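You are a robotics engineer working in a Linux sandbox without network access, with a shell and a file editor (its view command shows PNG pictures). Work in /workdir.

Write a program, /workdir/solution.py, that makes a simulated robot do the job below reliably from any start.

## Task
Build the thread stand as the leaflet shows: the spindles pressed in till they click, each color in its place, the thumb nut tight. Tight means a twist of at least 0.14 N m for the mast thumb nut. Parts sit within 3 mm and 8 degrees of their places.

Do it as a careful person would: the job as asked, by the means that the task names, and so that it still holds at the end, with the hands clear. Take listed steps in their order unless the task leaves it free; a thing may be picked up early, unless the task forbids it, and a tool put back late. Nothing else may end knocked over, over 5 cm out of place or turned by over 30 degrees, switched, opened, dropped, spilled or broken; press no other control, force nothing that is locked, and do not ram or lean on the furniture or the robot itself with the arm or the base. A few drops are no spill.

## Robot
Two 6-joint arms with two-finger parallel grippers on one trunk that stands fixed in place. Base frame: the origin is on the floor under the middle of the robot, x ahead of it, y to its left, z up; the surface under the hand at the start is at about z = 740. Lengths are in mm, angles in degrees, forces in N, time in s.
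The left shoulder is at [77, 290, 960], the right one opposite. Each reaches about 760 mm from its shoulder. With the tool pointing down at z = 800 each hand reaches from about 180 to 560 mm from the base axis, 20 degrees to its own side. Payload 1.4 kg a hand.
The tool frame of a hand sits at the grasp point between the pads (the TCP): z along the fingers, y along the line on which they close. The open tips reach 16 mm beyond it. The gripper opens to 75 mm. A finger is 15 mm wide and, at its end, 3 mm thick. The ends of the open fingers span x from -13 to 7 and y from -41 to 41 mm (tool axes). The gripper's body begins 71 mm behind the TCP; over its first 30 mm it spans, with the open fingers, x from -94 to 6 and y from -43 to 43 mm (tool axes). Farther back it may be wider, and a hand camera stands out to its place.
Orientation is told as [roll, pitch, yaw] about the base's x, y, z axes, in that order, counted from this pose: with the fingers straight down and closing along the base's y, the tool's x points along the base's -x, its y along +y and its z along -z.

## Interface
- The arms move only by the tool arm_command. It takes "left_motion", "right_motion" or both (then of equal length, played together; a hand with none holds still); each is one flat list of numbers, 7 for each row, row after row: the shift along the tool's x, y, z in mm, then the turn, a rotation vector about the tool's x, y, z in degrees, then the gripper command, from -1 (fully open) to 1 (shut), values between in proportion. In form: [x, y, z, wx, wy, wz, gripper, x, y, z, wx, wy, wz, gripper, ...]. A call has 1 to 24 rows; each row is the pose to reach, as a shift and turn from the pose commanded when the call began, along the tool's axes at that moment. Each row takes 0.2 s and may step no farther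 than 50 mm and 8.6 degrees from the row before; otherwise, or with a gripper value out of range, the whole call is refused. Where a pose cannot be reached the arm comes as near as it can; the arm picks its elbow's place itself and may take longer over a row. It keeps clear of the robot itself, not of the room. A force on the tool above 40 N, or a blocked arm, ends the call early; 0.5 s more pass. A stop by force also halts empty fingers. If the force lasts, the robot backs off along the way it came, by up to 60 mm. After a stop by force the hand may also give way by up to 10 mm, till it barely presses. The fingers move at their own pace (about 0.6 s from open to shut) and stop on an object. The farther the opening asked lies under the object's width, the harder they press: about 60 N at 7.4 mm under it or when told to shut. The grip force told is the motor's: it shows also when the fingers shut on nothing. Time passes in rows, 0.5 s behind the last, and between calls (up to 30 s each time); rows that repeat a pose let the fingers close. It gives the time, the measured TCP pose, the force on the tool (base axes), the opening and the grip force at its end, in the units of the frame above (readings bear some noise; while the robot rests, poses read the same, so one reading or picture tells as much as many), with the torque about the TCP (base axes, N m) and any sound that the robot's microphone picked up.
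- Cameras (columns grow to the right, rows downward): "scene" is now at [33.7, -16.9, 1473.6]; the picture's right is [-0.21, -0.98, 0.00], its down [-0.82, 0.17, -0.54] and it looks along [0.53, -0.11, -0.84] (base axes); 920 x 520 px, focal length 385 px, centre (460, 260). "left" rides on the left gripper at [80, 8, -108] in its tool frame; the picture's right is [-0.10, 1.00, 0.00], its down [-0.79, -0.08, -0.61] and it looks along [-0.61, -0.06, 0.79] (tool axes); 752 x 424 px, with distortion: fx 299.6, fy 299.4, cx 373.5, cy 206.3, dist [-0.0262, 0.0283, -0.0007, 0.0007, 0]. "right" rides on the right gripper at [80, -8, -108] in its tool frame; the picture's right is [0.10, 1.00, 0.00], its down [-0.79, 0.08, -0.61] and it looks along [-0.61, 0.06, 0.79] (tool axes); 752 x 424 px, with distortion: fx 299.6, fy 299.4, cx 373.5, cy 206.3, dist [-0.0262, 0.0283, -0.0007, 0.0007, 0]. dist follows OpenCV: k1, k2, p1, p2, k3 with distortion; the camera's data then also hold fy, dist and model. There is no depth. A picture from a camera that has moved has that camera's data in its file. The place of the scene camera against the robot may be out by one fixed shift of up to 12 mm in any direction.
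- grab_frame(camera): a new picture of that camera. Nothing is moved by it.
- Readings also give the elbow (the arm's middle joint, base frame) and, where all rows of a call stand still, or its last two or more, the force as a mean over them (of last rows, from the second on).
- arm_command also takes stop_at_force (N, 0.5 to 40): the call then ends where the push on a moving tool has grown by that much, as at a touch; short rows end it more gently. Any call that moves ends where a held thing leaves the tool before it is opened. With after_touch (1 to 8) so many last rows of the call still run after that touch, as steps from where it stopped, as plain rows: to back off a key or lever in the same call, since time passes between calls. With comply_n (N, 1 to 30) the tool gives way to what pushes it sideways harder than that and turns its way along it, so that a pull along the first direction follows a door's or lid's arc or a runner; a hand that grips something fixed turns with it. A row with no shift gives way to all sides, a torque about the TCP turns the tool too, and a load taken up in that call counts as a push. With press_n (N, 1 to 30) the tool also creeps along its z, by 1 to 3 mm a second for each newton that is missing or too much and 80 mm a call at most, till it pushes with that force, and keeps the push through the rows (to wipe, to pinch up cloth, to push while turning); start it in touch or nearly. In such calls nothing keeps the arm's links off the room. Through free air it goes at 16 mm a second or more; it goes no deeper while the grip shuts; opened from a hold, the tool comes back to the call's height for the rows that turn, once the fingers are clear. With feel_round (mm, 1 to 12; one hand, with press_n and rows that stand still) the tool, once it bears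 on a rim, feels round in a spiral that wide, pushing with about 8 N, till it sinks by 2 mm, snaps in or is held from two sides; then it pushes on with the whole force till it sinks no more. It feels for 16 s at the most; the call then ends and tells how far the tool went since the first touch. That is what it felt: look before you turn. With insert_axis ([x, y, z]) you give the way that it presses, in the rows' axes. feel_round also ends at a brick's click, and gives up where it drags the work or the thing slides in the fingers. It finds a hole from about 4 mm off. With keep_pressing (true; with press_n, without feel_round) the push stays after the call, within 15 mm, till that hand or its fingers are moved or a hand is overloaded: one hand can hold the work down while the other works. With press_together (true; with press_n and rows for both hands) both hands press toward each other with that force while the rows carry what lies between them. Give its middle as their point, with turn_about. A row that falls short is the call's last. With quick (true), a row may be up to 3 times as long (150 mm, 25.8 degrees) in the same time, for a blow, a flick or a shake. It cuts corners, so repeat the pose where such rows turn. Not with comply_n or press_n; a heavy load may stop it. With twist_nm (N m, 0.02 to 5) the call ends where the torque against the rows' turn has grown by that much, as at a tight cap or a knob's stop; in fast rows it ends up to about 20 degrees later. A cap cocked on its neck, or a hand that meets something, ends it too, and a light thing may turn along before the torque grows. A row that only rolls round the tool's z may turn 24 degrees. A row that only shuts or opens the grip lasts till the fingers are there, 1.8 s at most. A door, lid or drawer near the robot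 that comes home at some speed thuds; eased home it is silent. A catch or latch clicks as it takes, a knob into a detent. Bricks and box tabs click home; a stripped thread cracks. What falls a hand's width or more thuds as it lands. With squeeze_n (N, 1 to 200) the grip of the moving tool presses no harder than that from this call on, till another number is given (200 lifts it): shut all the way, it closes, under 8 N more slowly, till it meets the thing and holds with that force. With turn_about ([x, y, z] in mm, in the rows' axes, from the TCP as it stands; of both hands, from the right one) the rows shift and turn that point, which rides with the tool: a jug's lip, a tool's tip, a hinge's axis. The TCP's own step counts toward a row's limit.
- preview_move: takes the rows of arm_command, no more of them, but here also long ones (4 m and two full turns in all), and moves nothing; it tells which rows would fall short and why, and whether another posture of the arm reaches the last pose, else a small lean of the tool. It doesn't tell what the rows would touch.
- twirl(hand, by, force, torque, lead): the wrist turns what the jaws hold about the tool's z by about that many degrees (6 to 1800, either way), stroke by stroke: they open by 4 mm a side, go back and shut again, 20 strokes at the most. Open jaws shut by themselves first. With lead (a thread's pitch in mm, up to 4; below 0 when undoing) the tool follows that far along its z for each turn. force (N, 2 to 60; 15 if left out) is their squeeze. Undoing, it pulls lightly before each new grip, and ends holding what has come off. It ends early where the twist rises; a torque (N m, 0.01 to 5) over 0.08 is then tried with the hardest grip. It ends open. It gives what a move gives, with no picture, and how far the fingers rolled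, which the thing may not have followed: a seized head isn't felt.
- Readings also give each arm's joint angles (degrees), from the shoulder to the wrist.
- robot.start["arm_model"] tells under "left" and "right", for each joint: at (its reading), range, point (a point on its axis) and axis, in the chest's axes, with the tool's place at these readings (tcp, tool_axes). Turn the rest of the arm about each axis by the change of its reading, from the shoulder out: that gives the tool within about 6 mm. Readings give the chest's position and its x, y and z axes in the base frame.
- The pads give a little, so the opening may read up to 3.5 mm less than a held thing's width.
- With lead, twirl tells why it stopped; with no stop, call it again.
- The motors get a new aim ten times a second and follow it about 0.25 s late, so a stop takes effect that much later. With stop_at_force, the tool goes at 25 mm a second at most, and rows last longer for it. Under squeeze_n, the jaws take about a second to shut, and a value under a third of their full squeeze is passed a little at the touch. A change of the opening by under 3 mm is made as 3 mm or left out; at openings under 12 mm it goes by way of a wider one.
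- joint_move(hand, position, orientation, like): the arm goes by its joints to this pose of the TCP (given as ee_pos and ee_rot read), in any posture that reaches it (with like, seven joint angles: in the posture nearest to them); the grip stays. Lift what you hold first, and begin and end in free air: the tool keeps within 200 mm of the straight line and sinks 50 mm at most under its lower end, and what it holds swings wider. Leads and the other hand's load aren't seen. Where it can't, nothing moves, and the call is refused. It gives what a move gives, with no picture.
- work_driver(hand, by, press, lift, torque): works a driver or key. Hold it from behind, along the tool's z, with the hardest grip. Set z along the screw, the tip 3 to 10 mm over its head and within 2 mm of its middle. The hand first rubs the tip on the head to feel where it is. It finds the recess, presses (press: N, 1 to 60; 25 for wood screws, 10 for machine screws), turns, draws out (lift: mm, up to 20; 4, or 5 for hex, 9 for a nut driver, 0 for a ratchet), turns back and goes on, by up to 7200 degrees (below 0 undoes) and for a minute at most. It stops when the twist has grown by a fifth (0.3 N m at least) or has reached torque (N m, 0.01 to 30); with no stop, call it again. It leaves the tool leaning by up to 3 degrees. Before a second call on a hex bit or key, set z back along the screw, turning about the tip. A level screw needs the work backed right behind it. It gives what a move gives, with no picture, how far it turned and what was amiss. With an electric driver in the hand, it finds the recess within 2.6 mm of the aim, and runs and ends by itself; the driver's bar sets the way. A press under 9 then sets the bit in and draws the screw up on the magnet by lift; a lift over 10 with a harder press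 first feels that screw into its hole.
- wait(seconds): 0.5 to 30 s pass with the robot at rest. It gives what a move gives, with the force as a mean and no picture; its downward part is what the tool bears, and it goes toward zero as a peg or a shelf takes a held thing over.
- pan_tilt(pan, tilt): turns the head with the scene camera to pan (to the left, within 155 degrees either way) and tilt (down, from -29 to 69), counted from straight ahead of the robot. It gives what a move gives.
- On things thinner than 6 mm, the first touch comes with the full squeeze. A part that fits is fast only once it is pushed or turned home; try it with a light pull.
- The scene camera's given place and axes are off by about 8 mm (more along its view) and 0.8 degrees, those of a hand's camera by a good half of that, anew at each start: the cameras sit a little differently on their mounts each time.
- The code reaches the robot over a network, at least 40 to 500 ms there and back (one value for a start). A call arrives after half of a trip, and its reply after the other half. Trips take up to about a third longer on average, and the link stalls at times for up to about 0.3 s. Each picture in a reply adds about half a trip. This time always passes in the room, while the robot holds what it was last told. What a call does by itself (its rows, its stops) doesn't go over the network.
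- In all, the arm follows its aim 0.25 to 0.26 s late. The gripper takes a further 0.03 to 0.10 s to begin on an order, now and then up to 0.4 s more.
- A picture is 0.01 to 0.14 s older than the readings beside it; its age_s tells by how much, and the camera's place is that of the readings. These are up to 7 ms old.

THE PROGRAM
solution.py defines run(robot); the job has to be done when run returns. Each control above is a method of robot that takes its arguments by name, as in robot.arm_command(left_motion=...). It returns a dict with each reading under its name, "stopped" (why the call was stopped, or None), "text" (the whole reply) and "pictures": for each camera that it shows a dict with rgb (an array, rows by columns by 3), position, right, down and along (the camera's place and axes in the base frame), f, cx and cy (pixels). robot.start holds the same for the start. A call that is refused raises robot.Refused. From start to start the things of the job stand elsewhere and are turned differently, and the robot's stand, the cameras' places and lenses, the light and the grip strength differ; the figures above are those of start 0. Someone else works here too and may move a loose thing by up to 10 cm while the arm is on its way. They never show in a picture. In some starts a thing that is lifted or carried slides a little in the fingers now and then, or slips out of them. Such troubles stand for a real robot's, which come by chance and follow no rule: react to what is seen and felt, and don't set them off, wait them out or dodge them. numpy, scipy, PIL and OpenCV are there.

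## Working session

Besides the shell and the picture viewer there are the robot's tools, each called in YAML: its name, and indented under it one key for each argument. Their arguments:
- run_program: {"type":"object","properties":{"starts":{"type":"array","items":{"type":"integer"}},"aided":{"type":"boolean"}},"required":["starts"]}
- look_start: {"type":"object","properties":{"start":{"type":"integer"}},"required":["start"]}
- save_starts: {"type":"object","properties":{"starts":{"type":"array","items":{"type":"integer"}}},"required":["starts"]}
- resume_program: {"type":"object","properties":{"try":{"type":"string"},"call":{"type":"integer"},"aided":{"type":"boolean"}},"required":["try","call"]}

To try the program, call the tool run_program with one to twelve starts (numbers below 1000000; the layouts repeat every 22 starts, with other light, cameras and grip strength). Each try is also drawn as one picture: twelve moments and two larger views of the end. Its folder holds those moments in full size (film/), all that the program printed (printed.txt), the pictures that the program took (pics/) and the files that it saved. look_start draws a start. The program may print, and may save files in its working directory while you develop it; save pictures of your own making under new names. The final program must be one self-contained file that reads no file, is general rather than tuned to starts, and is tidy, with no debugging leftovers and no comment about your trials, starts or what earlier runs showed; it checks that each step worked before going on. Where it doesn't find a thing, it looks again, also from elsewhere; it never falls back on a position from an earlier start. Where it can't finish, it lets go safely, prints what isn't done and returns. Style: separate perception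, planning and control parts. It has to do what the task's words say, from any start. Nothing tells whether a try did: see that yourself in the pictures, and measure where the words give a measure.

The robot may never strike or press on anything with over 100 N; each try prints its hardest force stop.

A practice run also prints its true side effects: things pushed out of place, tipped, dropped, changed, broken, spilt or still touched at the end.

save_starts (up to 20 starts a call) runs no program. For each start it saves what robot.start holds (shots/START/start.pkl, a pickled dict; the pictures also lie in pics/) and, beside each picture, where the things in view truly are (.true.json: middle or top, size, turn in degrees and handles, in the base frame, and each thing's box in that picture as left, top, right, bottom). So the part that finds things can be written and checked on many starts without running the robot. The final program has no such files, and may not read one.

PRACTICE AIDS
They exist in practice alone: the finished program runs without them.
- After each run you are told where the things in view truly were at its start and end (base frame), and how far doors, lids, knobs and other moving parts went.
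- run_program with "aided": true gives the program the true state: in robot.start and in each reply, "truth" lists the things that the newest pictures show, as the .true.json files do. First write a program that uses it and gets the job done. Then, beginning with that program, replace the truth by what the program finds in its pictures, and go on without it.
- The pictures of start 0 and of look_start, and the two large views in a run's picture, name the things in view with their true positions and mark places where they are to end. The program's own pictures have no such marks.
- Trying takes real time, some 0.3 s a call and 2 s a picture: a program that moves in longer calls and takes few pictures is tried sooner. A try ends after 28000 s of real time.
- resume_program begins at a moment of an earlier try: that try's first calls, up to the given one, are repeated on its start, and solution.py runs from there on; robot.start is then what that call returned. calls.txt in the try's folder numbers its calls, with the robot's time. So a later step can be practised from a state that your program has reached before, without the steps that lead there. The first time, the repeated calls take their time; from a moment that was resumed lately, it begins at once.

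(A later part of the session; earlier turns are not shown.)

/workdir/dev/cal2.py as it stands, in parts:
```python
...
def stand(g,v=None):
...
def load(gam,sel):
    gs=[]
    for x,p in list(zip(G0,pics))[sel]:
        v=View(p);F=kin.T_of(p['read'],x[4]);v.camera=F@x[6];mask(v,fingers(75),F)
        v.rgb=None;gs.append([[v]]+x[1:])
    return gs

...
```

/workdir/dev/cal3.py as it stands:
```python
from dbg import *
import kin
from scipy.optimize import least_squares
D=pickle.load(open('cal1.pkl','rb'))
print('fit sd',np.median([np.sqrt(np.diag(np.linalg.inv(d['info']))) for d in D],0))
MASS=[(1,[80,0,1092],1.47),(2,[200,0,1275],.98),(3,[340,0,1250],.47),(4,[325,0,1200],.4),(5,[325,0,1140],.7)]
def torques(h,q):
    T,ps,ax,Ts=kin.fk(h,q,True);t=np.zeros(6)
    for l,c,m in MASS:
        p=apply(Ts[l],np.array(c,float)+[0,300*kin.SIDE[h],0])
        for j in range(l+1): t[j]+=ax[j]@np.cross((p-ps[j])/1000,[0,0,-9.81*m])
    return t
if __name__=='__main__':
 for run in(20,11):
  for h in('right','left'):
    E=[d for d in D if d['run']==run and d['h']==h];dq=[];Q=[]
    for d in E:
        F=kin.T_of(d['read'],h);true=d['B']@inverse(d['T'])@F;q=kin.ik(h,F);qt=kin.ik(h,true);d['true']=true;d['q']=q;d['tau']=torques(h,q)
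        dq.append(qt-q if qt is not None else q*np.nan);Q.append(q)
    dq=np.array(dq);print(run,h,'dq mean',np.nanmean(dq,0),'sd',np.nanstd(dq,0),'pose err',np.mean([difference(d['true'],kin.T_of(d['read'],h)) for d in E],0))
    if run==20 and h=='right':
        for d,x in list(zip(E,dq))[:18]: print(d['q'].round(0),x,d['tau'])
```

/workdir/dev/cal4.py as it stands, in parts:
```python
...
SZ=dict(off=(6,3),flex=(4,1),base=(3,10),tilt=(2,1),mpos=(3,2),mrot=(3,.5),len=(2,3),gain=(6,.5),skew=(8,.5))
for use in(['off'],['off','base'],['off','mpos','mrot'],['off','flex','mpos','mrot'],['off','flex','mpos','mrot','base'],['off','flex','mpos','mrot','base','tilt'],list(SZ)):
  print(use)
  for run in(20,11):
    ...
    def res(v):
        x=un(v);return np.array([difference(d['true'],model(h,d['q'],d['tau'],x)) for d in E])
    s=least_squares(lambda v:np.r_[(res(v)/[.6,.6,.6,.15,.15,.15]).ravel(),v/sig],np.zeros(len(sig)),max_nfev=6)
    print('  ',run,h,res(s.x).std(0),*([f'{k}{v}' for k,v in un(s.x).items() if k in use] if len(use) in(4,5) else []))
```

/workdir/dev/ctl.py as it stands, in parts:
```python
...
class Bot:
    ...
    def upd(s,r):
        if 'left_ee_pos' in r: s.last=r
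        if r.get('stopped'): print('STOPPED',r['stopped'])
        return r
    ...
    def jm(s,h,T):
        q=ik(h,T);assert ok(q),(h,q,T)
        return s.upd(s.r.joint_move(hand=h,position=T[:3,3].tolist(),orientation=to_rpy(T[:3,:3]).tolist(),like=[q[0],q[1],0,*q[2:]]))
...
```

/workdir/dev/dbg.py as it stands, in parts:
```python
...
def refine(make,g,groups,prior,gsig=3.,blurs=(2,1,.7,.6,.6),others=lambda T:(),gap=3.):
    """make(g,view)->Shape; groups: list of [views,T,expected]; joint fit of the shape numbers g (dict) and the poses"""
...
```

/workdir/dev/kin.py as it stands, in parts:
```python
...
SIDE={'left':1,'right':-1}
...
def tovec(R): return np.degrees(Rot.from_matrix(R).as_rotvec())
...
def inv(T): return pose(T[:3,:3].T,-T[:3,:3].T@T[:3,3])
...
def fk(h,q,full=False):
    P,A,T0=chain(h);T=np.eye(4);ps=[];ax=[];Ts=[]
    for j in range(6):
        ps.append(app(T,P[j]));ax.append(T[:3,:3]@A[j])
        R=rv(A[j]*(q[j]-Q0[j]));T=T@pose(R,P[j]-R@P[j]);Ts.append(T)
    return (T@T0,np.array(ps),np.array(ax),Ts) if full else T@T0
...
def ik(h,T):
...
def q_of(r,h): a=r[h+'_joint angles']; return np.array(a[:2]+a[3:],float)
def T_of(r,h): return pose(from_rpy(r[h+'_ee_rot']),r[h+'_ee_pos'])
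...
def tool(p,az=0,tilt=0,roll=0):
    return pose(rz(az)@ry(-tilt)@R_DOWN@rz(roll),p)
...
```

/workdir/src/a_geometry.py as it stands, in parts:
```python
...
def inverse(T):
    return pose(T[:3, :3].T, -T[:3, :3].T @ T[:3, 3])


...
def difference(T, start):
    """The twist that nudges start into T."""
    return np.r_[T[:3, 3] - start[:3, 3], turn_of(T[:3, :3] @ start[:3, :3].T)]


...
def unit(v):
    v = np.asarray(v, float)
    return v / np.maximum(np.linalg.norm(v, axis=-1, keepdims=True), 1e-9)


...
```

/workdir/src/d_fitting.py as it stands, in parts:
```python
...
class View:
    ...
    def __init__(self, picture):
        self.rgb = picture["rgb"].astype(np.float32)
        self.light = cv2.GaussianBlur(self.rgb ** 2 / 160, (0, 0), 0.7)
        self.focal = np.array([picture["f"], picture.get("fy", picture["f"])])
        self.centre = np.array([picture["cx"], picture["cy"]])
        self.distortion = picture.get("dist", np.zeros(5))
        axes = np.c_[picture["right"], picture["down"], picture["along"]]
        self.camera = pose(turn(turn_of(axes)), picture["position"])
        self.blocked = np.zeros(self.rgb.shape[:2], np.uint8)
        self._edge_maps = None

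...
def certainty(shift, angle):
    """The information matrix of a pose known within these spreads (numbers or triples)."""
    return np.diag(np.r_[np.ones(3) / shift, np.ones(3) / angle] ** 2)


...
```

```bash
cd /workdir/dev; python3 - <<'E'
s=open('cal4.py').read()
a=s.index("for use in(");b=s.index("  print(use)")
s=s[:a]+"SZ['len']=(2,10)\nfor use in(['off','flex','base','tilt','len','mpos'],):\n"+s[b:]
s=s.replace("if len(use) in(4,5) else []","")
s+='''
    if (run,h) in((11,'left'),(11,'right')):
      r=res(s.x)
      for k,d in enumerate(E[:22]):
        _,ps,ax,_=kin.fk(h,d['q'],True);J=np.r_[np.radians(np.cross(ax,d['true'][:3,3]-ps)).T,ax.T]
        print(k,d['q'].round(0),np.sign(d['q']-E[k-1]['q']).astype(int),r[k],np.linalg.solve(J,r[k]),round(d['sup'],2))
'''
open('cal5.py','w').write(s)
E
python3 cal5.py
```

```text
fit sd [0.15 0.12 0.22 0.07 0.09 0.06]
['off', 'flex', 'base', 'tilt', 'len', 'mpos']
   20 right [0.39 0.68 0.35 0.08 0.09 0.11] off[-0.13 -0.35  0.33  2.36 -0.39 -1.86] flex[0.26 0.25 0.08 0.27] base[11.06  1.84 -1.68] tilt[-0.31 -0.41] mpos[-1.68  0.15 -0.17] len[0.57 0.06]
   20 left [0.62 0.68 0.4  0.06 0.09 0.11] off[ 0.    1.12 -0.81 -0.35  0.06  0.92] flex[-0.26  0.42  0.05  0.39] base[-2.61  0.84 -2.44] tilt[-0.05 -0.73] mpos[-1.82  0.2  -1.51] len[ 1.44 -1.22]
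   11 right [0.76 0.86 0.63 0.09 0.13 0.13] off[-0.1   1.96  1.94  1.05 -0.43  3.38] flex[-0.34 -1.43 -0.26  0.48] base[ 5.42 -2.92  1.08] tilt[ 0.35 -1.14] mpos[-1.81  0.03 -1.16] len[ 0.23 -0.66]
0 [ 43.  23. 104.  20.  95. -41.] [-1 -1  1 -1 -1 -1] [-1.15  1.48  0.3   0.09  0.1   0.27] [ 0.18 -0.03 -0.06  0.1  -0.16 -0.01] 0.71
1 [ 29.  18. 109.  18.  74. -33.] [-1 -1  1 -1 -1  1] [ 0.54 -1.3   0.33 -0.13 -0.05 -0.14] [-0.13 -0.06 -0.03  0.13  0.11 -0.08] 0.68
2 [38. 44. 67. 46. 99. 47.] [ 1  1 -1  1  1  1] [ 0.26 -0.1   0.18  0.03 -0.02 -0.  ] [-0.03 -0.01 -0.01 -0.02 -0.02 -0.02] 0.74
3 [ 32.  27.  92.  32.  79. -34.] [-1 -1  1 -1 -1 -1] [-0.52  0.47  0.22 -0.04  0.04 -0.  ] [ 0.1  -0.02 -0.04  0.09  0.05  0.08] 0.68
4 [ 33.  11. 131. -10.  80. -21.] [ 1 -1  1 -1  1  1] [ 0.2   0.65  0.05 -0.05 -0.03  0.2 ] [ 0.05  0.1  -0.15  0.07 -0.07 -0.15] 0.69
5 [ 45.  37.  69.  53. 105.  30.] [ 1  1 -1  1  1  1] [ 1.12 -0.46  0.12  0.07 -0.11 -0.14] [-0.12 -0.    0.   -0.13  0.04  0.01] 0.69
6 [ 45.  39.  66.  54. 105.  30.] [-1  1 -1  1  1 -1] [-0.06  0.2   0.04  0.06 -0.01 -0.  ] [ 0.01 -0.03  0.04 -0.06 -0.02  0.02] 0.69
7 [ 45.  40.  65.  54. 105.  30.] [ 1  1 -1  1 -1 -1] [ 0.35 -0.56  0.01  0.04 -0.04 -0.16] [-0.07 -0.08  0.14 -0.09  0.02  0.08] 0.7
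8 [ 40.  36.  82.  41.  87. -91.] [-1 -1  1 -1 -1 -1] [-0.3   1.03  0.33 -0.03 -0.03  0.  ] [ 0.14  0.08 -0.2   0.11  0.08  0.12] 0.77
9 [ 43.  48.  53.  62. 106.  53.] [ 1  1 -1  1  1  1] [ 1.1  -0.74  0.4   0.11 -0.06 -0.12] [-0.16 -0.05  0.01 -0.08 -0.05 -0.03] 0.73
10 [ 52.  52.  52.  64. 122.  55.] [ 1  1 -1  1  1  1] [-0.31  1.61 -0.28  0.05 -0.21  0.13] [ 0.18  0.09 -0.05 -0.2   0.14  0.03] 0.68
11 [ 18.  67.  29.  76.  50. -38.] [-1  1 -1  1 -1 -1] [-1.92 -2.02 -2.47 -0.04  0.57 -0.26] [-0.19 -0.87  2.36 -1.   -0.13  0.1 ] 0.67
12 [ 50.  29. 100.  18. 117.  29.] [ 1 -1  1 -1  1  1] [ 0.59  0.04 -1.   -0.15  0.12  0.09] [-0.07  0.26 -0.22  0.08 -0.08 -0.15] 0.67
13 [34. 57. 43. 62. 91. 38.] [-1  1 -1  1 -1  1] [-0.06  0.54  0.74 -0.02 -0.11  0.1 ] [ 0.08  0.   -0.17  0.09  0.07 -0.04] 0.7
14 [34. 62. 35. 66. 91. 38.] [ 1  1 -1  1 -1  1] [ 1.   -1.03  0.14 -0.05 -0.05 -0.17] [-0.13  0.09 -0.21  0.1   0.08  0.02] 0.68
15 [34. 63. 32. 67. 91. 37.] [-1  1 -1  1 -1 -1] [-0.59  1.28  0.39 -0.07 -0.08  0.08] [ 0.18  0.12 -0.33  0.18  0.12  0.07] 0.69
16 [ 47.  34.  79.  46. 112.  82.] [ 1 -1  1 -1  1  1] [-0.62  0.53 -0.77 -0.   -0.09  0.23] [ 0.1  -0.07  0.32 -0.37  0.02 -0.15] 0.69
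17 [ 49.  36.  87.  29. 118.  43.] [ 1  1  1 -1  1 -1] [ 1.6  -1.22 -0.27  0.12 -0.04 -0.06] [-0.27 -0.04  0.18 -0.34 -0.14 -0.18] 0.7
18 [ 49.  29.  95.  26. 116.  38.] [ 1 -1  1 -1 -1 -1] [ 0.74 -0.72 -1.29  0.   -0.   -0.09] [-0.13  0.1   0.16 -0.28 -0.02 -0.04] 0.7
19 [ 30.  25. 103.  20.  71. -56.] [-1 -1  1 -1 -1 -1] [ 0.38 -0.19  0.82  0.07 -0.01  0.1 ] [-0.09 -0.04 -0.13  0.17 -0.15 -0.13] 0.65
20 [39. 23. 99. 26. 95. 18.] [ 1 -1 -1  1  1  1] [-0.19 -0.21 -0.54  0.07  0.02  0.12] [-0.05 -0.04  0.2  -0.2  -0.15 -0.11] 0.69
21 [36. 37. 80. 35. 87. -8.] [-1  1 -1  1 -1 -1] [-1.02  0.83  0.13 -0.18  0.07 -0.01] [ 0.2   0.05 -0.16  0.26  0.19  0.13] 0.68
   11 left [1.74 0.92 0.71 0.09 0.19 0.1 ] off[ 0.05 -1.44 -0.3  -1.52 -0.37  1.67] flex[1.22 0.2  0.31 0.88] base[-13.48   2.52 -17.61] tilt[ 0.07 -1.84] mpos[-2.11 -0.94  2.87] len[ 9.73 -0.33]
0 [ 36.  14. 116.  14.  96.  -9.] [ 1 -1  1 -1  1 -1] [ 0.08 -1.71 -0.3  -0.15 -0.11 -0.  ] [ 0.19  0.15 -0.04 -0.27  0.07  0.19] 0.69
1 [32. 51. 48. 67. 90.  1.] [-1  1 -1  1 -1  1] [-1.52  0.34  0.65 -0.04 -0.02 -0.14] [ 0.05 -0.61  0.97 -0.4  -0.04 -0.08] 0.74
2 [28. 34. 89. 30. 83.  2.] [-1 -1  1 -1 -1  1] [-2.09  0.23 -0.48  0.   -0.06 -0.08] [ 0.11 -0.41  0.79 -0.44  0.04  0.01] 0.7
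3 [ 31.  57.  44.  74.  79. -72.] [ 1  1 -1  1 -1 -1] [ 1.44  2.    0.32 -0.06  0.2   0.18] [-0.33  0.38 -0.79  0.58 -0.17 -0.13] 0.79
4 [ 28.  16. 111.  19.  80. -25.] [-1 -1  1 -1  1  1] [ 1.25 -1.33 -0.36  0.04  0.15 -0.18] [ 0.05  0.49 -0.62  0.3  -0.1  -0.09] 0.71
5 [ 34.  68.  24.  80. 104.  47.] [ 1  1 -1  1  1  1] [ 4.06  0.88 -1.94 -0.16  0.48 -0.03] [-0.47  4.59 -8.72  4.33 -0.46 -0.45] 0.7
6 [ 34.  66.  28.  78. 104.  47.] [-1 -1  1 -1 -1 -1] [ 2.24  1.35 -1.74 -0.15  0.35  0.01] [-0.37  1.38 -2.34  1.09 -0.36 -0.33] 0.72
7 [ 35.  70.  19.  83. 104.  48.] [ 1  1 -1  1  1  1] [ 5.59 -0.02 -0.95 -0.23  0.43 -0.03] [ -0.49  11.95 -23.89  12.05  -0.51  -0.47] 0.68
8 [ 34.  41.  75.  45.  88. -30.] [-1 -1  1 -1 -1 -1] [-1.77 -0.07  0.5   0.12  0.02 -0.03] [ 0.16 -0.29  0.36  0.01  0.13  0.1 ] 0.7
9 [ 29.  46.  61.  56.  82. -14.] [-1  1 -1  1 -1  1] [-1.52  1.29  0.65 -0.01 -0.14 -0.07] [-0.03 -0.73  1.14 -0.52  0.03 -0.11] 0.73
10 [ 29.  52.  50.  67.  78. -48.] [-1  1 -1  1 -1 -1] [-1.6  -0.01  0.81 -0.01 -0.01 -0.09] [ 0.09 -0.51  0.75 -0.25 -0.    0.  ] 0.74
11 [ 36.  31.  80.  50. 100.  50.] [ 1 -1  1 -1  1  1] [ 0.71  0.22 -0.6   0.   -0.11  0.09] [-0.05  0.04  0.1  -0.22  0.08  0.02] 0.73
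12 [ 34.  22. 101.  26.  94.  14.] [-1 -1  1 -1 -1 -1] [-0.08 -1.19 -0.65  0.   -0.04 -0.03] [ 0.16  0.15 -0.05 -0.13  0.08  0.1 ] 0.69
13 [ 36.  46.  54.  68. 101.  40.] [ 1  1 -1  1  1  1] [-0.9   1.41  0.97 -0.12 -0.21  0.11] [-0.06 -0.84  1.26 -0.66  0.04  0.04] 0.74
14 [ 36.  44.  58.  66. 101.  39.] [-1 -1  1 -1 -1 -1] [-2.6  -0.39  0.05 -0.02 -0.13 -0.1 ] [ 0.24 -0.73  1.26 -0.63  0.09  0.13] 0.74
15 [ 36.  45.  56.  66. 101.  39.] [ 1  1 -1  1 -1 -1] [-1.91  0.19  0.7  -0.   -0.26  0.06] [ 0.17 -0.8   1.24 -0.61  0.2   0.2 ] 0.74
16 [ 30.   8. 134.  -7.  85. -16.] [-1 -1  1 -1 -1 -1] [ 0.58 -1.13  0.53  0.12  0.27 -0.01] [ 0.11  0.21 -0.6   0.68  0.06  0.09] 0.7
17 [35. 35. 73. 54. 97. 19.] [ 1  1 -1  1  1  1] [ 0.16  0.12  0.03 -0.07 -0.2  -0.02] [-0.   -0.2   0.34 -0.35  0.05 -0.04] 0.75
18 [ 21.  35.  76.  53.  68. -51.] [-1 -1  1 -1 -1 -1] [ 0.83  1.28 -0.54  0.05  0.07  0.19] [-0.18  0.14 -0.12  0.05  0.02  0.  ] 0.74
19 [ 28.  41.  60.  69.  79. -85.] [ 1  1 -1  1  1 -1] [ 0.67 -0.97  0.77  0.   -0.02  0.01] [ 0.07  0.3  -0.68  0.35  0.02  0.08] 0.8
20 [ 30.  12. 118.  12.  88.  11.] [ 1 -1  1 -1  1  1] [ 2.09  0.31 -0.79 -0.03  0.05  0.11] [-0.22  0.42 -0.33 -0.06 -0.11 -0.06] 0.7
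21 [ 19.  46.  52.  72.  66. -56.] [-1  1 -1  1 -1 -1] [ 0.21 -0.65  0.3  -0.05 -0.   -0.1 ] [ 0.05  0.16 -0.34  0.18 -0.05 -0.04] 0.73
```

```bash
cd /workdir/dev; cat > t.py <<'E'
from cal3 import *
for run in(20,11):
  for h in('right','left'):
    E=[d for d in D if d['run']==run and d['h']==h]
    r=np.array([difference(kin.T_of(d['read'],h),kin.fk(h,kin.q_of(d['read'],h))) for d in E]);print(run,h,r.mean(0),r.std(0))
print(np.array([d['read']['chest position'] for d in D]).std(0))
for d in E[:20]:
    F=kin.T_of(d['read'],h);t=d['B']@inverse(d['T'])@F
    print(kin.q_of(d['read'],h),F[:3,3].round(),difference(t,F),difference(F,kin.fk(h,kin.q_of(d['read'],h)))[:3])
E
python3 t.py
```

```text
fit sd [0.15 0.12 0.22 0.07 0.09 0.06]
20 right [ 0.05  0.05  0.01  0.01 -0.01 -0.  ] [0.23 0.23 0.28 0.04 0.05 0.05]
20 left [ 0.02 -0.05  0.11 -0.01 -0.01 -0.01] [0.26 0.23 0.32 0.05 0.04 0.05]
11 right [-0.    0.05 -0.05  0.    0.    0.01] [0.18 0.27 0.32 0.05 0.05 0.05]
11 left [-0.03 -0.04 -0.03  0.    0.01 -0.01] [0.22 0.32 0.3  0.04 0.06 0.05]
[0.01 0.01 0.  ]
[ 36.4  13.7 116.2  13.5  95.8  -8.5] [409.  72. 888.] [-6.79 -8.62  7.57 -2.32 -2.61  0.94] [0.43 0.27 0.39]
[31.8 51.5 47.5 67.  89.8  1.2] [479.  38. 902.] [-2.99 -8.67  0.93 -1.37 -2.61  1.32] [ 0.03 -0.51  0.12]
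[28.2 33.9 89.  30.1 82.9  1.8] [468.  56. 863.] [-3.75 -6.7   5.47 -1.37 -2.55  1.22] [ 0.12  0.19 -0.24]
[ 31.   56.7  43.7  73.5  79.  -72.2] [498.  47. 874.] [-1.7  -5.48 -0.22 -0.81 -2.46  1.75] [-0.23 -0.48 -0.05]
[ 27.5  16.4 111.1  19.5  80.1 -24.5] [430.  95. 888.] [-4.9  -7.01  7.87 -1.48 -2.44  1.03] [ 0.11 -0.12  0.18]
[ 34.3  68.5  23.1  80.3 103.8  47.4] [492.  15. 864.] [ 6.16 -8.3  -5.17 -1.87 -2.24  1.4 ] [-0.12 -0.25 -0.4 ]
[ 34.3  66.2  28.5  77.5 103.7  47.4] [489.  17. 861.] [ 4.36 -7.76 -4.7  -1.85 -2.38  1.44] [ 0.   -0.21 -0.33]
[ 34.6  70.   18.4  82.8 103.8  47.7] [492.  12. 872.] [ 7.45 -9.31 -4.3  -1.96 -2.26  1.39] [-0.3  -0.18  0.32]
[ 33.8  41.1  75.3  44.7  87.9 -30. ] [469.  46. 863.] [-4.92 -8.73  3.13 -1.3  -2.49  1.37] [-0.21  0.45 -0.1 ]
[ 29.   45.6  61.6  56.1  82.1 -14.3] [482.  53. 887.] [-3.34 -6.69  2.85 -1.1  -2.69  1.4 ] [ 0.13  0.45 -0.24]
[ 28.9  51.8  50.3  67.4  77.7 -47.5] [492.  58. 886.] [-4.29 -7.72  1.53 -0.79 -2.6   1.45] [0.39 0.16 0.36]
[ 35.7  30.7  79.8  50.3 100.2  49.5] [430.  30. 918.] [-2.53 -6.82  4.   -1.96 -2.8   1.35] [-0.63  0.02 -0.26]
[ 33.5  21.7 101.5  26.3  94.1  14.3] [429.  57. 892.] [-4.59 -8.11  6.52 -1.94 -2.61  1.08] [ 0.38 -0.14  0.15]
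[ 36.1  45.8  53.7  67.7 100.7  39.5] [451.  20. 919.] [-2.7  -7.4   1.85 -1.92 -2.88  1.48] [ 0.11  0.54 -0.09]
[ 35.7  44.   58.1  65.6 100.7  39.2] [447.  26. 913.] [-4.3  -9.04  1.09 -1.83 -2.84  1.28] [-0.11 -0.45 -0.15]
[ 35.8  44.6  55.8  66.5 100.6  39.2] [450.  22. 919.] [-3.8  -8.5   1.88 -1.81 -2.94  1.43] [-0.06 -0.38 -0.17]
[ 30.    7.9 133.6  -7.5  85.2 -15.7] [405.  98. 870.] [-6.29 -6.53 10.7  -1.85 -2.28  0.85] [-0.14 -0.08  0.48]
[35.2 34.8 72.9 53.9 97.  18.5] [439.  41. 918.] [-3.44 -8.28  3.18 -1.87 -2.84  1.3 ] [ 0.07  0.08 -0.03]
[ 20.7  34.7  76.5  52.9  67.6 -50.6] [479. 108. 905.] [-3.34 -3.69  4.52 -0.47 -2.56  1.67] [ 0.16  0.39 -0.14]
[ 27.7  41.5  59.8  69.3  78.6 -85.4] [493.  84. 926.] [-5.43 -6.57  3.83 -0.84 -2.78  1.55] [ 0.03 -0.17  0.51]
```

```bash
cd /workdir/dev; cat > cal6.py <<'E'
from cal3 import *
def feats(h,q,qp):
    T,ps,ax,_=kin.fk(h,q,True);p=T[:3,3];J=np.r_[np.radians(np.cross(ax,p-ps)).T,ax.T];tau=torques(h,q);F={}
    Z3=np.zeros((3,3));I=np.eye(3);R=T[:3,:3]
    F['off']=J*2.5
    F['offrot']=np.r_[J[:3]*0,J[3:]]*2.5
    F['flex']=J[:,1:5]*tau[1:5]/[10,5,.7,.7]*1
    F['base']=np.r_[I,Z3]*10
    F['tilt']=np.r_[np.radians(np.cross(I,p-ps[0])).T,I][:,:2]*1
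    F['mpos']=np.r_[R,Z3]*2
    F['mrot']=np.r_[Z3,R]*.3
    F['lash']=J*np.sign(q-qp)*.1
    F['len']=np.r_[np.c_[unit(ps[2]-ps[1]),unit(ps[3]-ps[2]),unit(ps[4]-ps[3])],Z3]*5
    F['aff']=np.r_[np.kron(I,(p-[450,0,880])/100),np.zeros((3,9))]*3
    for k in(1,2,3,4): F[f'h{k}']=np.c_[J*np.sin(np.radians(k*q)),J*np.cos(np.radians(k*q))]*.5
    F['h1b']=F['h1']*4
    return F
sd=np.array([.3,.3,.3,.07,.08,.07])
G={}
for run in(20,11):
  for h in('right','left'):
    E=[d for d in D if d['run']==run and d['h']==h];y=[];Fs=[]
    for k,d in enumerate(E):
        F=kin.T_of(d['read'],h);y.append(difference(d['B']@inverse(d['T'])@F,F));Fs.append(feats(h,kin.ik(h,F),kin.ik(h,kin.T_of(E[k-1]['read'],h))))
    G[run,h]=(np.array(y),Fs)
def ev(use,show=False):
    tot=0;out=''
    for key,(y,Fs) in G.items():
        A=np.concatenate([np.concatenate([F[k] for k in use],1)/sd[:,None] for F in Fs]);b=(y/sd).ravel()
        H=A.T@A+np.eye(A.shape[1]);x=np.linalg.solve(H,A.T@b);r=b-A@x;nll=(r@r+x@x+np.linalg.slogdet(H)[1])/2;tot+=nll;out+=f' {nll:.0f}'
        if show:
            print(key,(r.reshape(-1,6)*sd).std(0));i=0
            for k in use: n=Fs[0][k].shape[1];print('     ',k,x[i:i+n]);i+=n
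    return tot,out
if __name__=='__main__':
  use=['off']
  for it in range(9):
    c=sorted((ev(use+[k]),k) for k in Fs[0] if k not in use);print([(k,round(e[0])) for e,k in c[:5]],c[0][0][1]);use.append(c[0][1])
  ev(use[:6],True)
E
python3 cal6.py
```

```text
fit sd [0.15 0.12 0.22 0.07 0.09 0.06]
[('base', 4403), ('h1b', 4623), ('h1', 4715), ('h2', 4740), ('aff', 4829)]  513 612 757 2521
[('aff', 3032), ('h2', 3214), ('h1b', 3226), ('h1', 3284), ('h3', 3332)]  471 526 625 1409
[('h2', 2284), ('h1b', 2338), ('h3', 2353), ('h1', 2364), ('h4', 2464)]  450 422 523 889
[('mpos', 1931), ('lash', 2006), ('len', 2098), ('tilt', 2141), ('offrot', 2184)]  360 378 479 715
[('lash', 1673), ('tilt', 1785), ('h4', 1846), ('h3', 1861), ('h1b', 1877)]  290 364 393 624
[('tilt', 1515), ('h4', 1595), ('h3', 1609), ('h1b', 1621), ('h1', 1634)]  254 342 360 559
[('h4', 1440), ('h3', 1446), ('h1b', 1447), ('h1', 1466), ('flex', 1495)]  269 364 346 461
[('len', 1431), ('h1', 1436), ('flex', 1440), ('mrot', 1443), ('h1b', 1446)]  268 363 346 453
[('h1', 1427), ('flex', 1433), ('h3', 1434), ('mrot', 1435), ('h1b', 1435)]  269 365 343 449
(20, 'right') [0.31 0.48 0.31 0.07 0.09 0.13]
      off [-0.13 -0.16  0.33  0.89 -0.03 -0.8 ]
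      base [ 1.07  0.24 -0.15]
      aff [ 0.07 -0.15 -0.22 -0.32  0.05  0.04  0.29 -0.31  0.02]
      h2 [ 0.43  0.38  0.06 -0.06  0.26  0.03  0.14  0.01  0.01  0.08 -0.16  0.11]
      mpos [-1.05  0.15 -0.59]
      lash [-0.98 -0.29  0.06 -0.22 -0.64 -0.53]
(20, 'left') [0.61 0.62 0.33 0.08 0.07 0.12]
      off [ 0.03  0.18 -0.08 -0.24  0.21  0.3 ]
      base [-0.42 -0.06  0.04]
      aff [-0.41 -0.32 -0.35 -0.13 -0.61  0.06  0.08  0.61 -0.61]
      h2 [-0.13 -0.06 -0.13  0.07  0.31 -0.05 -0.52 -0.01 -0.   -0.02  0.11  0.01]
      mpos [-0.73  0.02 -1.37]
      lash [-0.28 -0.35  0.01 -0.17 -0.42  0.12]
(11, 'right') [0.58 0.58 0.41 0.07 0.1  0.14]
      off [-0.19  0.91 -0.3   0.35  0.02  1.31]
      base [ 0.1  -0.54  1.02]
      aff [-0.21  0.46 -0.44 -0.02 -0.14 -0.47  2.12  0.65  0.41]
      h2 [ 1.08 -1.   -0.23 -1.44  0.14  0.03 -0.5  -1.31 -1.46 -0.72  0.18 -0.07]
      mpos [-0.46 -0.12  0.6 ]
      lash [-0.99 -0.34  0.03 -0.24 -0.47 -0.46]
(11, 'left') [0.88 0.68 0.53 0.14 0.16 0.14]
      off [ 0.31  0.31  1.26 -2.48  0.32  0.53]
      base [-1.27 -0.01  1.07]
      aff [ 0.03  0.38 -2.67  0.66 -0.52  0.12  0.99  0.4   1.38]
      h2 [-0.99 -2.37  1.42  0.41  0.59  0.03 -1.4  -0.33  0.28  1.03  0.67 -0.38]
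      mpos [-1.3  -0.45 -0.1 ]
      lash [-0.92 -0.38 -0.45 -0.27 -0.38 -0.12]
```

```bash
cd /workdir/dev; cat > t.py <<'E'
from cal2 import *
g=dict(xs=18.19,zf=18.03,zr=9.7,hx=-25.56,W=109.75,xn=-56.49,hr=4.24,sw=12.89,si=6.42,px=38.44,py=-80.09,br=7.8,bz=22.23,pr=2.64,pz=39.41,bn=-76.27,bf=182.95,bl=359.68,zb=-.29,z0=2.68,rx=-31.37,ry=210.23,rl=59.87,rw=12,rz=15.83,xr=56.02)
sh=stand(g)
def make(k,v):
    v.focal=np.array([299.6+k['f'],299.4+k['f']+k['a']]);v.centre=np.array([373.5+k['cx'],206.3+k['cy']]);v.distortion=np.array([-.0262+k['k1']/100,.0283+k['k2']/100,-.0007,.0007,0]);return sh
for i in range(4):
    refine(make,dict(f=0,a=0,cx=0,cy=0,k1=0,k2=0),load(2,slice(34*i,34*i+34)),certainty(15,4),blurs=(2,1,1,.7,.6,.6))
E
python3 t.py
```

```text
rms 0.28 f=-1.58(0.18) a=-0.39(0.16) cx=-0.68(0.08) cy=-0.89(0.36) k1=-0.05(0.06) k2=-0.03(0.04)
rms 0.29 f=-1.06(0.20) a=0.06(0.17) cx=-0.64(0.08) cy=-1.76(0.37) k1=0.12(0.07) k2=-0.06(0.04)
rms 0.28 f=-0.82(0.17) a=0.15(0.18) cx=-0.65(0.08) cy=-0.54(0.38) k1=-0.10(0.07) k2=0.04(0.04)
rms 0.27 f=-0.71(0.18) a=0.06(0.18) cx=-0.28(0.08) cy=-0.97(0.38) k1=-0.17(0.06) k2=0.05(0.04)
```

```bash
cd /workdir; sed -i 's/self.centre = np.array(\[picture\["cx"\], picture\["cy"\]\])/self.centre = np.array([picture["cx"], picture["cy"]]) - 0.5/' src/d_fitting.py
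cat > solution.py <<'E'
import sys;sys.path.insert(0,'/workdir/dev')
from ctl import *
def run(robot):
    b=Bot(robot);log=[];rng=np.random.default_rng(1);H=('left','right')
    for name,(r,z,tilt) in dict(a=(480,900,35),b=(380,880,0),c=(600,1000,50)).items():
        C={}
        for h in H:
            C[h]=tool([r,(170 if name!='c' else 100)*SIDE[h],z],0,tilt);b.jm(h,C[h]);log.append((name,h,'jm',ik(h,C[h]),{k:v for k,v in b.last.items() if k.startswith(h)}))
        q0={h:ik(h,C[h]) for h in H}
        seq=[.3,.6,.9,1.2,1.5,1.8,1.6,1.4,1.2,1,.8,.6,.4,.2,0,-.3,-.6,-.9,-1.2,-1.2,-.9,-.6,-.3,0,.3,.6,3,3,0,0,-3,0]
        def go(dq,tag,n=1):
            rows={}
            for h in H:
                T=fk(h,q0[h]+dq);D=inv(C[h])@T;C[h]=T;rows[h+'_motion']=[float(x) for i in range(1,n+1) for x in [*D[:3,3]*i/n,*tovec(D[:3,:3])*i/n,-1]]
            b.upd(robot.arm_command(**rows))
            for h in H: log.append((name,h,tag,q0[h]+dq,{k:v for k,v in b.last.items() if k.startswith(h)}))
        for a in seq: go(a*np.array([1,1,-1,1,1,1.]),'all',2 if 1 else 1)
        for k in range(14): go(rng.normal(size=6)*[1,1,1,2,2,2]*.7,'rnd',3)
    pickle.dump(log,open('log.pkl','wb'))
E
```

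```text
(no output)
```

run_program:
  starts: [3]

```text
start 3: the program ran to its end; ended at 154 s after 144 calls; force stops 0; side effects: none; picture: runs/007_start3/film.png
truly, at the start (base frame, mm): cone holder middle [574.0, 167.0, 765.0], turned -166.0 degrees; red thread cone middle [412.0, -530.0, 759.0], turned -19.0 degrees; cone holder middle [700.0, 81.0, 761.0], turned 17.0 degrees; yellow thread cone middle [404.0, -294.0, 774.0], turned -128.0 degrees; cone holder middle [430.0, 168.0, 765.0], turned 176.0 degrees; blue thread cone middle [620.0, -172.0, 780.0], turned -37.0 degrees; square mast middle [638.0, 64.0, 765.0], turned 46.0 degrees; guide bar middle [627.0, -320.0, 763.0], turned -90.0 degrees; wound bobbin middle [371.0, -134.0, 746.0], turned -37.0 degrees; spindle middle [473.0, 132.0, 797.0], turned -90.0 degrees; spindle middle [473.0, 90.0, 797.0], turned -90.0 degrees; spindle middle [473.0, 48.0, 797.0], turned -90.0 degrees; mast thumb nut middle [551.0, -337.0, 758.0], turned -89.0 degrees; thread stand base middle [504.0, -120.0, 771.0], turned -90.0 degrees; thread stand parts board middle [558.0, -120.0, 753.0], turned -90.0 degrees
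truly, at the end (base frame, mm): cone holder middle [574.0, 167.0, 765.0], turned -166.0 degrees; cone holder middle [700.0, 81.0, 761.0], turned 17.0 degrees; yellow thread cone middle [404.0, -294.0, 774.0], turned -128.0 degrees; cone holder middle [430.0, 168.0, 765.0], turned 176.0 degrees; blue thread cone middle [620.0, -172.0, 780.0], turned -37.0 degrees; square mast middle [638.0, 64.0, 765.0], turned 46.0 degrees; guide bar middle [627.0, -320.0, 763.0], turned -90.0 degrees; wound bobbin middle [371.0, -134.0, 746.0], turned -37.0 degrees; spindle middle [473.0, 132.0, 797.0], turned -90.0 degrees; spindle middle [473.0, 90.0, 797.0], turned -90.0 degrees; spindle middle [473.0, 48.0, 797.0], turned -90.0 degrees; mast thumb nut middle [551.0, -337.0, 758.0], turned -89.0 degrees; thread stand parts board middle [558.0, -120.0, 753.0], turned -90.0 degrees; thread stand base middle [504.0, -120.0, 771.0], turned -90.0 degrees; thread stand leaflet middle [870.0, 187.0, 873.0], turned -92.0 degrees
```

```bash
cd /workdir/dev; cat > t.py <<'E'
from kin import *
import pickle,cv2
L=pickle.load(open('../runs/007_start3/log.pkl','rb'))
W=np.full((900,1500,3),255,np.uint8)
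cols=[(0,0,255),(0,160,0),(255,0,0),(0,160,200),(200,0,200),(0,0,0)]
for a,name in enumerate('abc'):
  for b,h in enumerate(('left','right')):
    E=[l for l in L if l[0]==name and l[1]==h];qc=np.array([l[3] for l in E]);qm=np.array([ik(h,T_of(l[4],h)) for l in E]);e=qm-qc
    print(name,h,'q',qc[0].round(),'max',e.max(0),'min',e.min(0))
    for j in range(6):
        pts=np.c_[b*750+20+np.arange(len(E))*15,a*300+150-e[:,j]*130].astype(np.int32);cv2.polylines(W,[pts],False,cols[j],1,cv2.LINE_AA)
    cv2.polylines(W,[np.c_[b*750+20+np.arange(len(E))*15,a*300+150-(qc[:,0]-qc[0,0])*30].astype(np.int32)],False,(190,190,190),2)
    cv2.line(W,(b*750,a*300+150),(b*750+740,a*300+150),(150,150,150))
cv2.imwrite('../v/m.png',W)
E=[l for l in L if l[0]=='a' and l[1]=='right']
for l in E[:22]: print(ik('right',T_of(l[4],'right'))-l[3],l[4]['right_ft_force'],l[4].get('right_mean force'))
E
python3 t.py
```

```text
a left q [ 20.  19. 105.  23. 101.  16.] max [0.3  0.72 0.74 0.64 0.54 0.33] min [-0.37 -0.49 -0.36 -0.66 -0.54 -0.48]
a right q [ 20.  19. 105.  23. 101.  16.] max [0.3  0.61 0.81 0.4  0.53 0.4 ] min [-0.33 -0.55 -0.37 -0.67 -0.58 -0.57]
b left q [20. 28. 92. 60. 90. 20.] max [0.3  0.79 0.59 0.55 0.4  0.32] min [-0.38 -0.51 -0.56 -0.37 -0.35 -0.51]
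b right q [20. 28. 92. 60. 90. 20.] max [0.3  0.77 0.56 0.47 0.53 0.53] min [-0.26 -0.52 -0.53 -0.63 -0.53 -0.46]
c left q [ 24.  37.  63.  33. 108.  16.] max [0.29 0.77 0.68 0.61 0.55 0.32] min [-0.33 -0.73 -0.66 -0.91 -0.45 -0.41]
c right q [ 24.  37.  63.  33. 108.  16.] max [0.25 0.9  0.52 0.85 0.52 0.48] min [-0.3  -0.57 -0.94 -0.51 -0.64 -0.44]
[ 0.06 -0.4  -0.1  -0.17 -0.11  0.16] [-1.0, -0.2, 0.9] None
[ 0.07 -0.49  0.22 -0.43 -0.21  0.  ] [1.0, 0.8, -0.3] None
[-0.23 -0.21  0.13 -0.01 -0.33 -0.36] [0.2, -0.7, -0.4] None
[-0.33 -0.48  0.42 -0.29 -0.48 -0.57] [0.3, -0.2, 0.4] None
[-0.14 -0.37  0.37 -0.33 -0.11 -0.32] [-1.5, -0.7, -0.2] None
[-0.25 -0.03 -0.28  0.3  -0.21 -0.09] [-0.3, -1.1, 0.7] None
[-0.23 -0.32  0.09 -0.04 -0.39 -0.2 ] [0.0, 0.0, 0.2] None
[-0.11 -0.13 -0.14  0.21 -0.18  0.02] [0.9, -0.6, -0.3] None
[ 0.04  0.05 -0.12  0.19 -0.01  0.17] [-0.4, 0.0, -0.4] None
[ 0.11  0.25 -0.29  0.34  0.12  0.26] [0.2, 0.5, -0.2] None
[0.28 0.22 0.08 0.1  0.04 0.  ] [-2.5, -0.4, -0.4] None
[ 0.18  0.13  0.25 -0.33  0.2   0.09] [-0.2, 0.1, 0.4] None
[ 0.2   0.26  0.15 -0.17  0.36  0.23] [0.3, 0.6, 0.3] None
[ 0.23  0.44 -0.06  0.03  0.47  0.28] [1.2, 0.1, -0.7] None
[ 0.03  0.52 -0.33  0.33  0.08  0.05] [0.3, -0.2, -0.6] None
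[0.13 0.13 0.14 0.01 0.21 0.16] [0.4, 0.3, -1.0] None
[ 0.3   0.45 -0.12  0.25  0.53  0.36] [-1.7, -0.9, -0.9] None
[ 0.13  0.26 -0.07  0.18  0.18  0.17] [0.9, 1.2, 0.1] None
[ 0.28  0.61 -0.37  0.4   0.39  0.34] [0.7, -0.2, 0.5] None
[ 0.19  0.29 -0.02  0.12  0.23 -0.02] [1.7, -0.1, -0.2] None
[0.13 0.33 0.   0.07 0.25 0.01] [-0.2, -0.4, -0.2] [0.3, 0.57, -0.13]
[-0.05  0.03  0.32 -0.35 -0.02 -0.29] [-0.2, 0.3, 0.5] None
```

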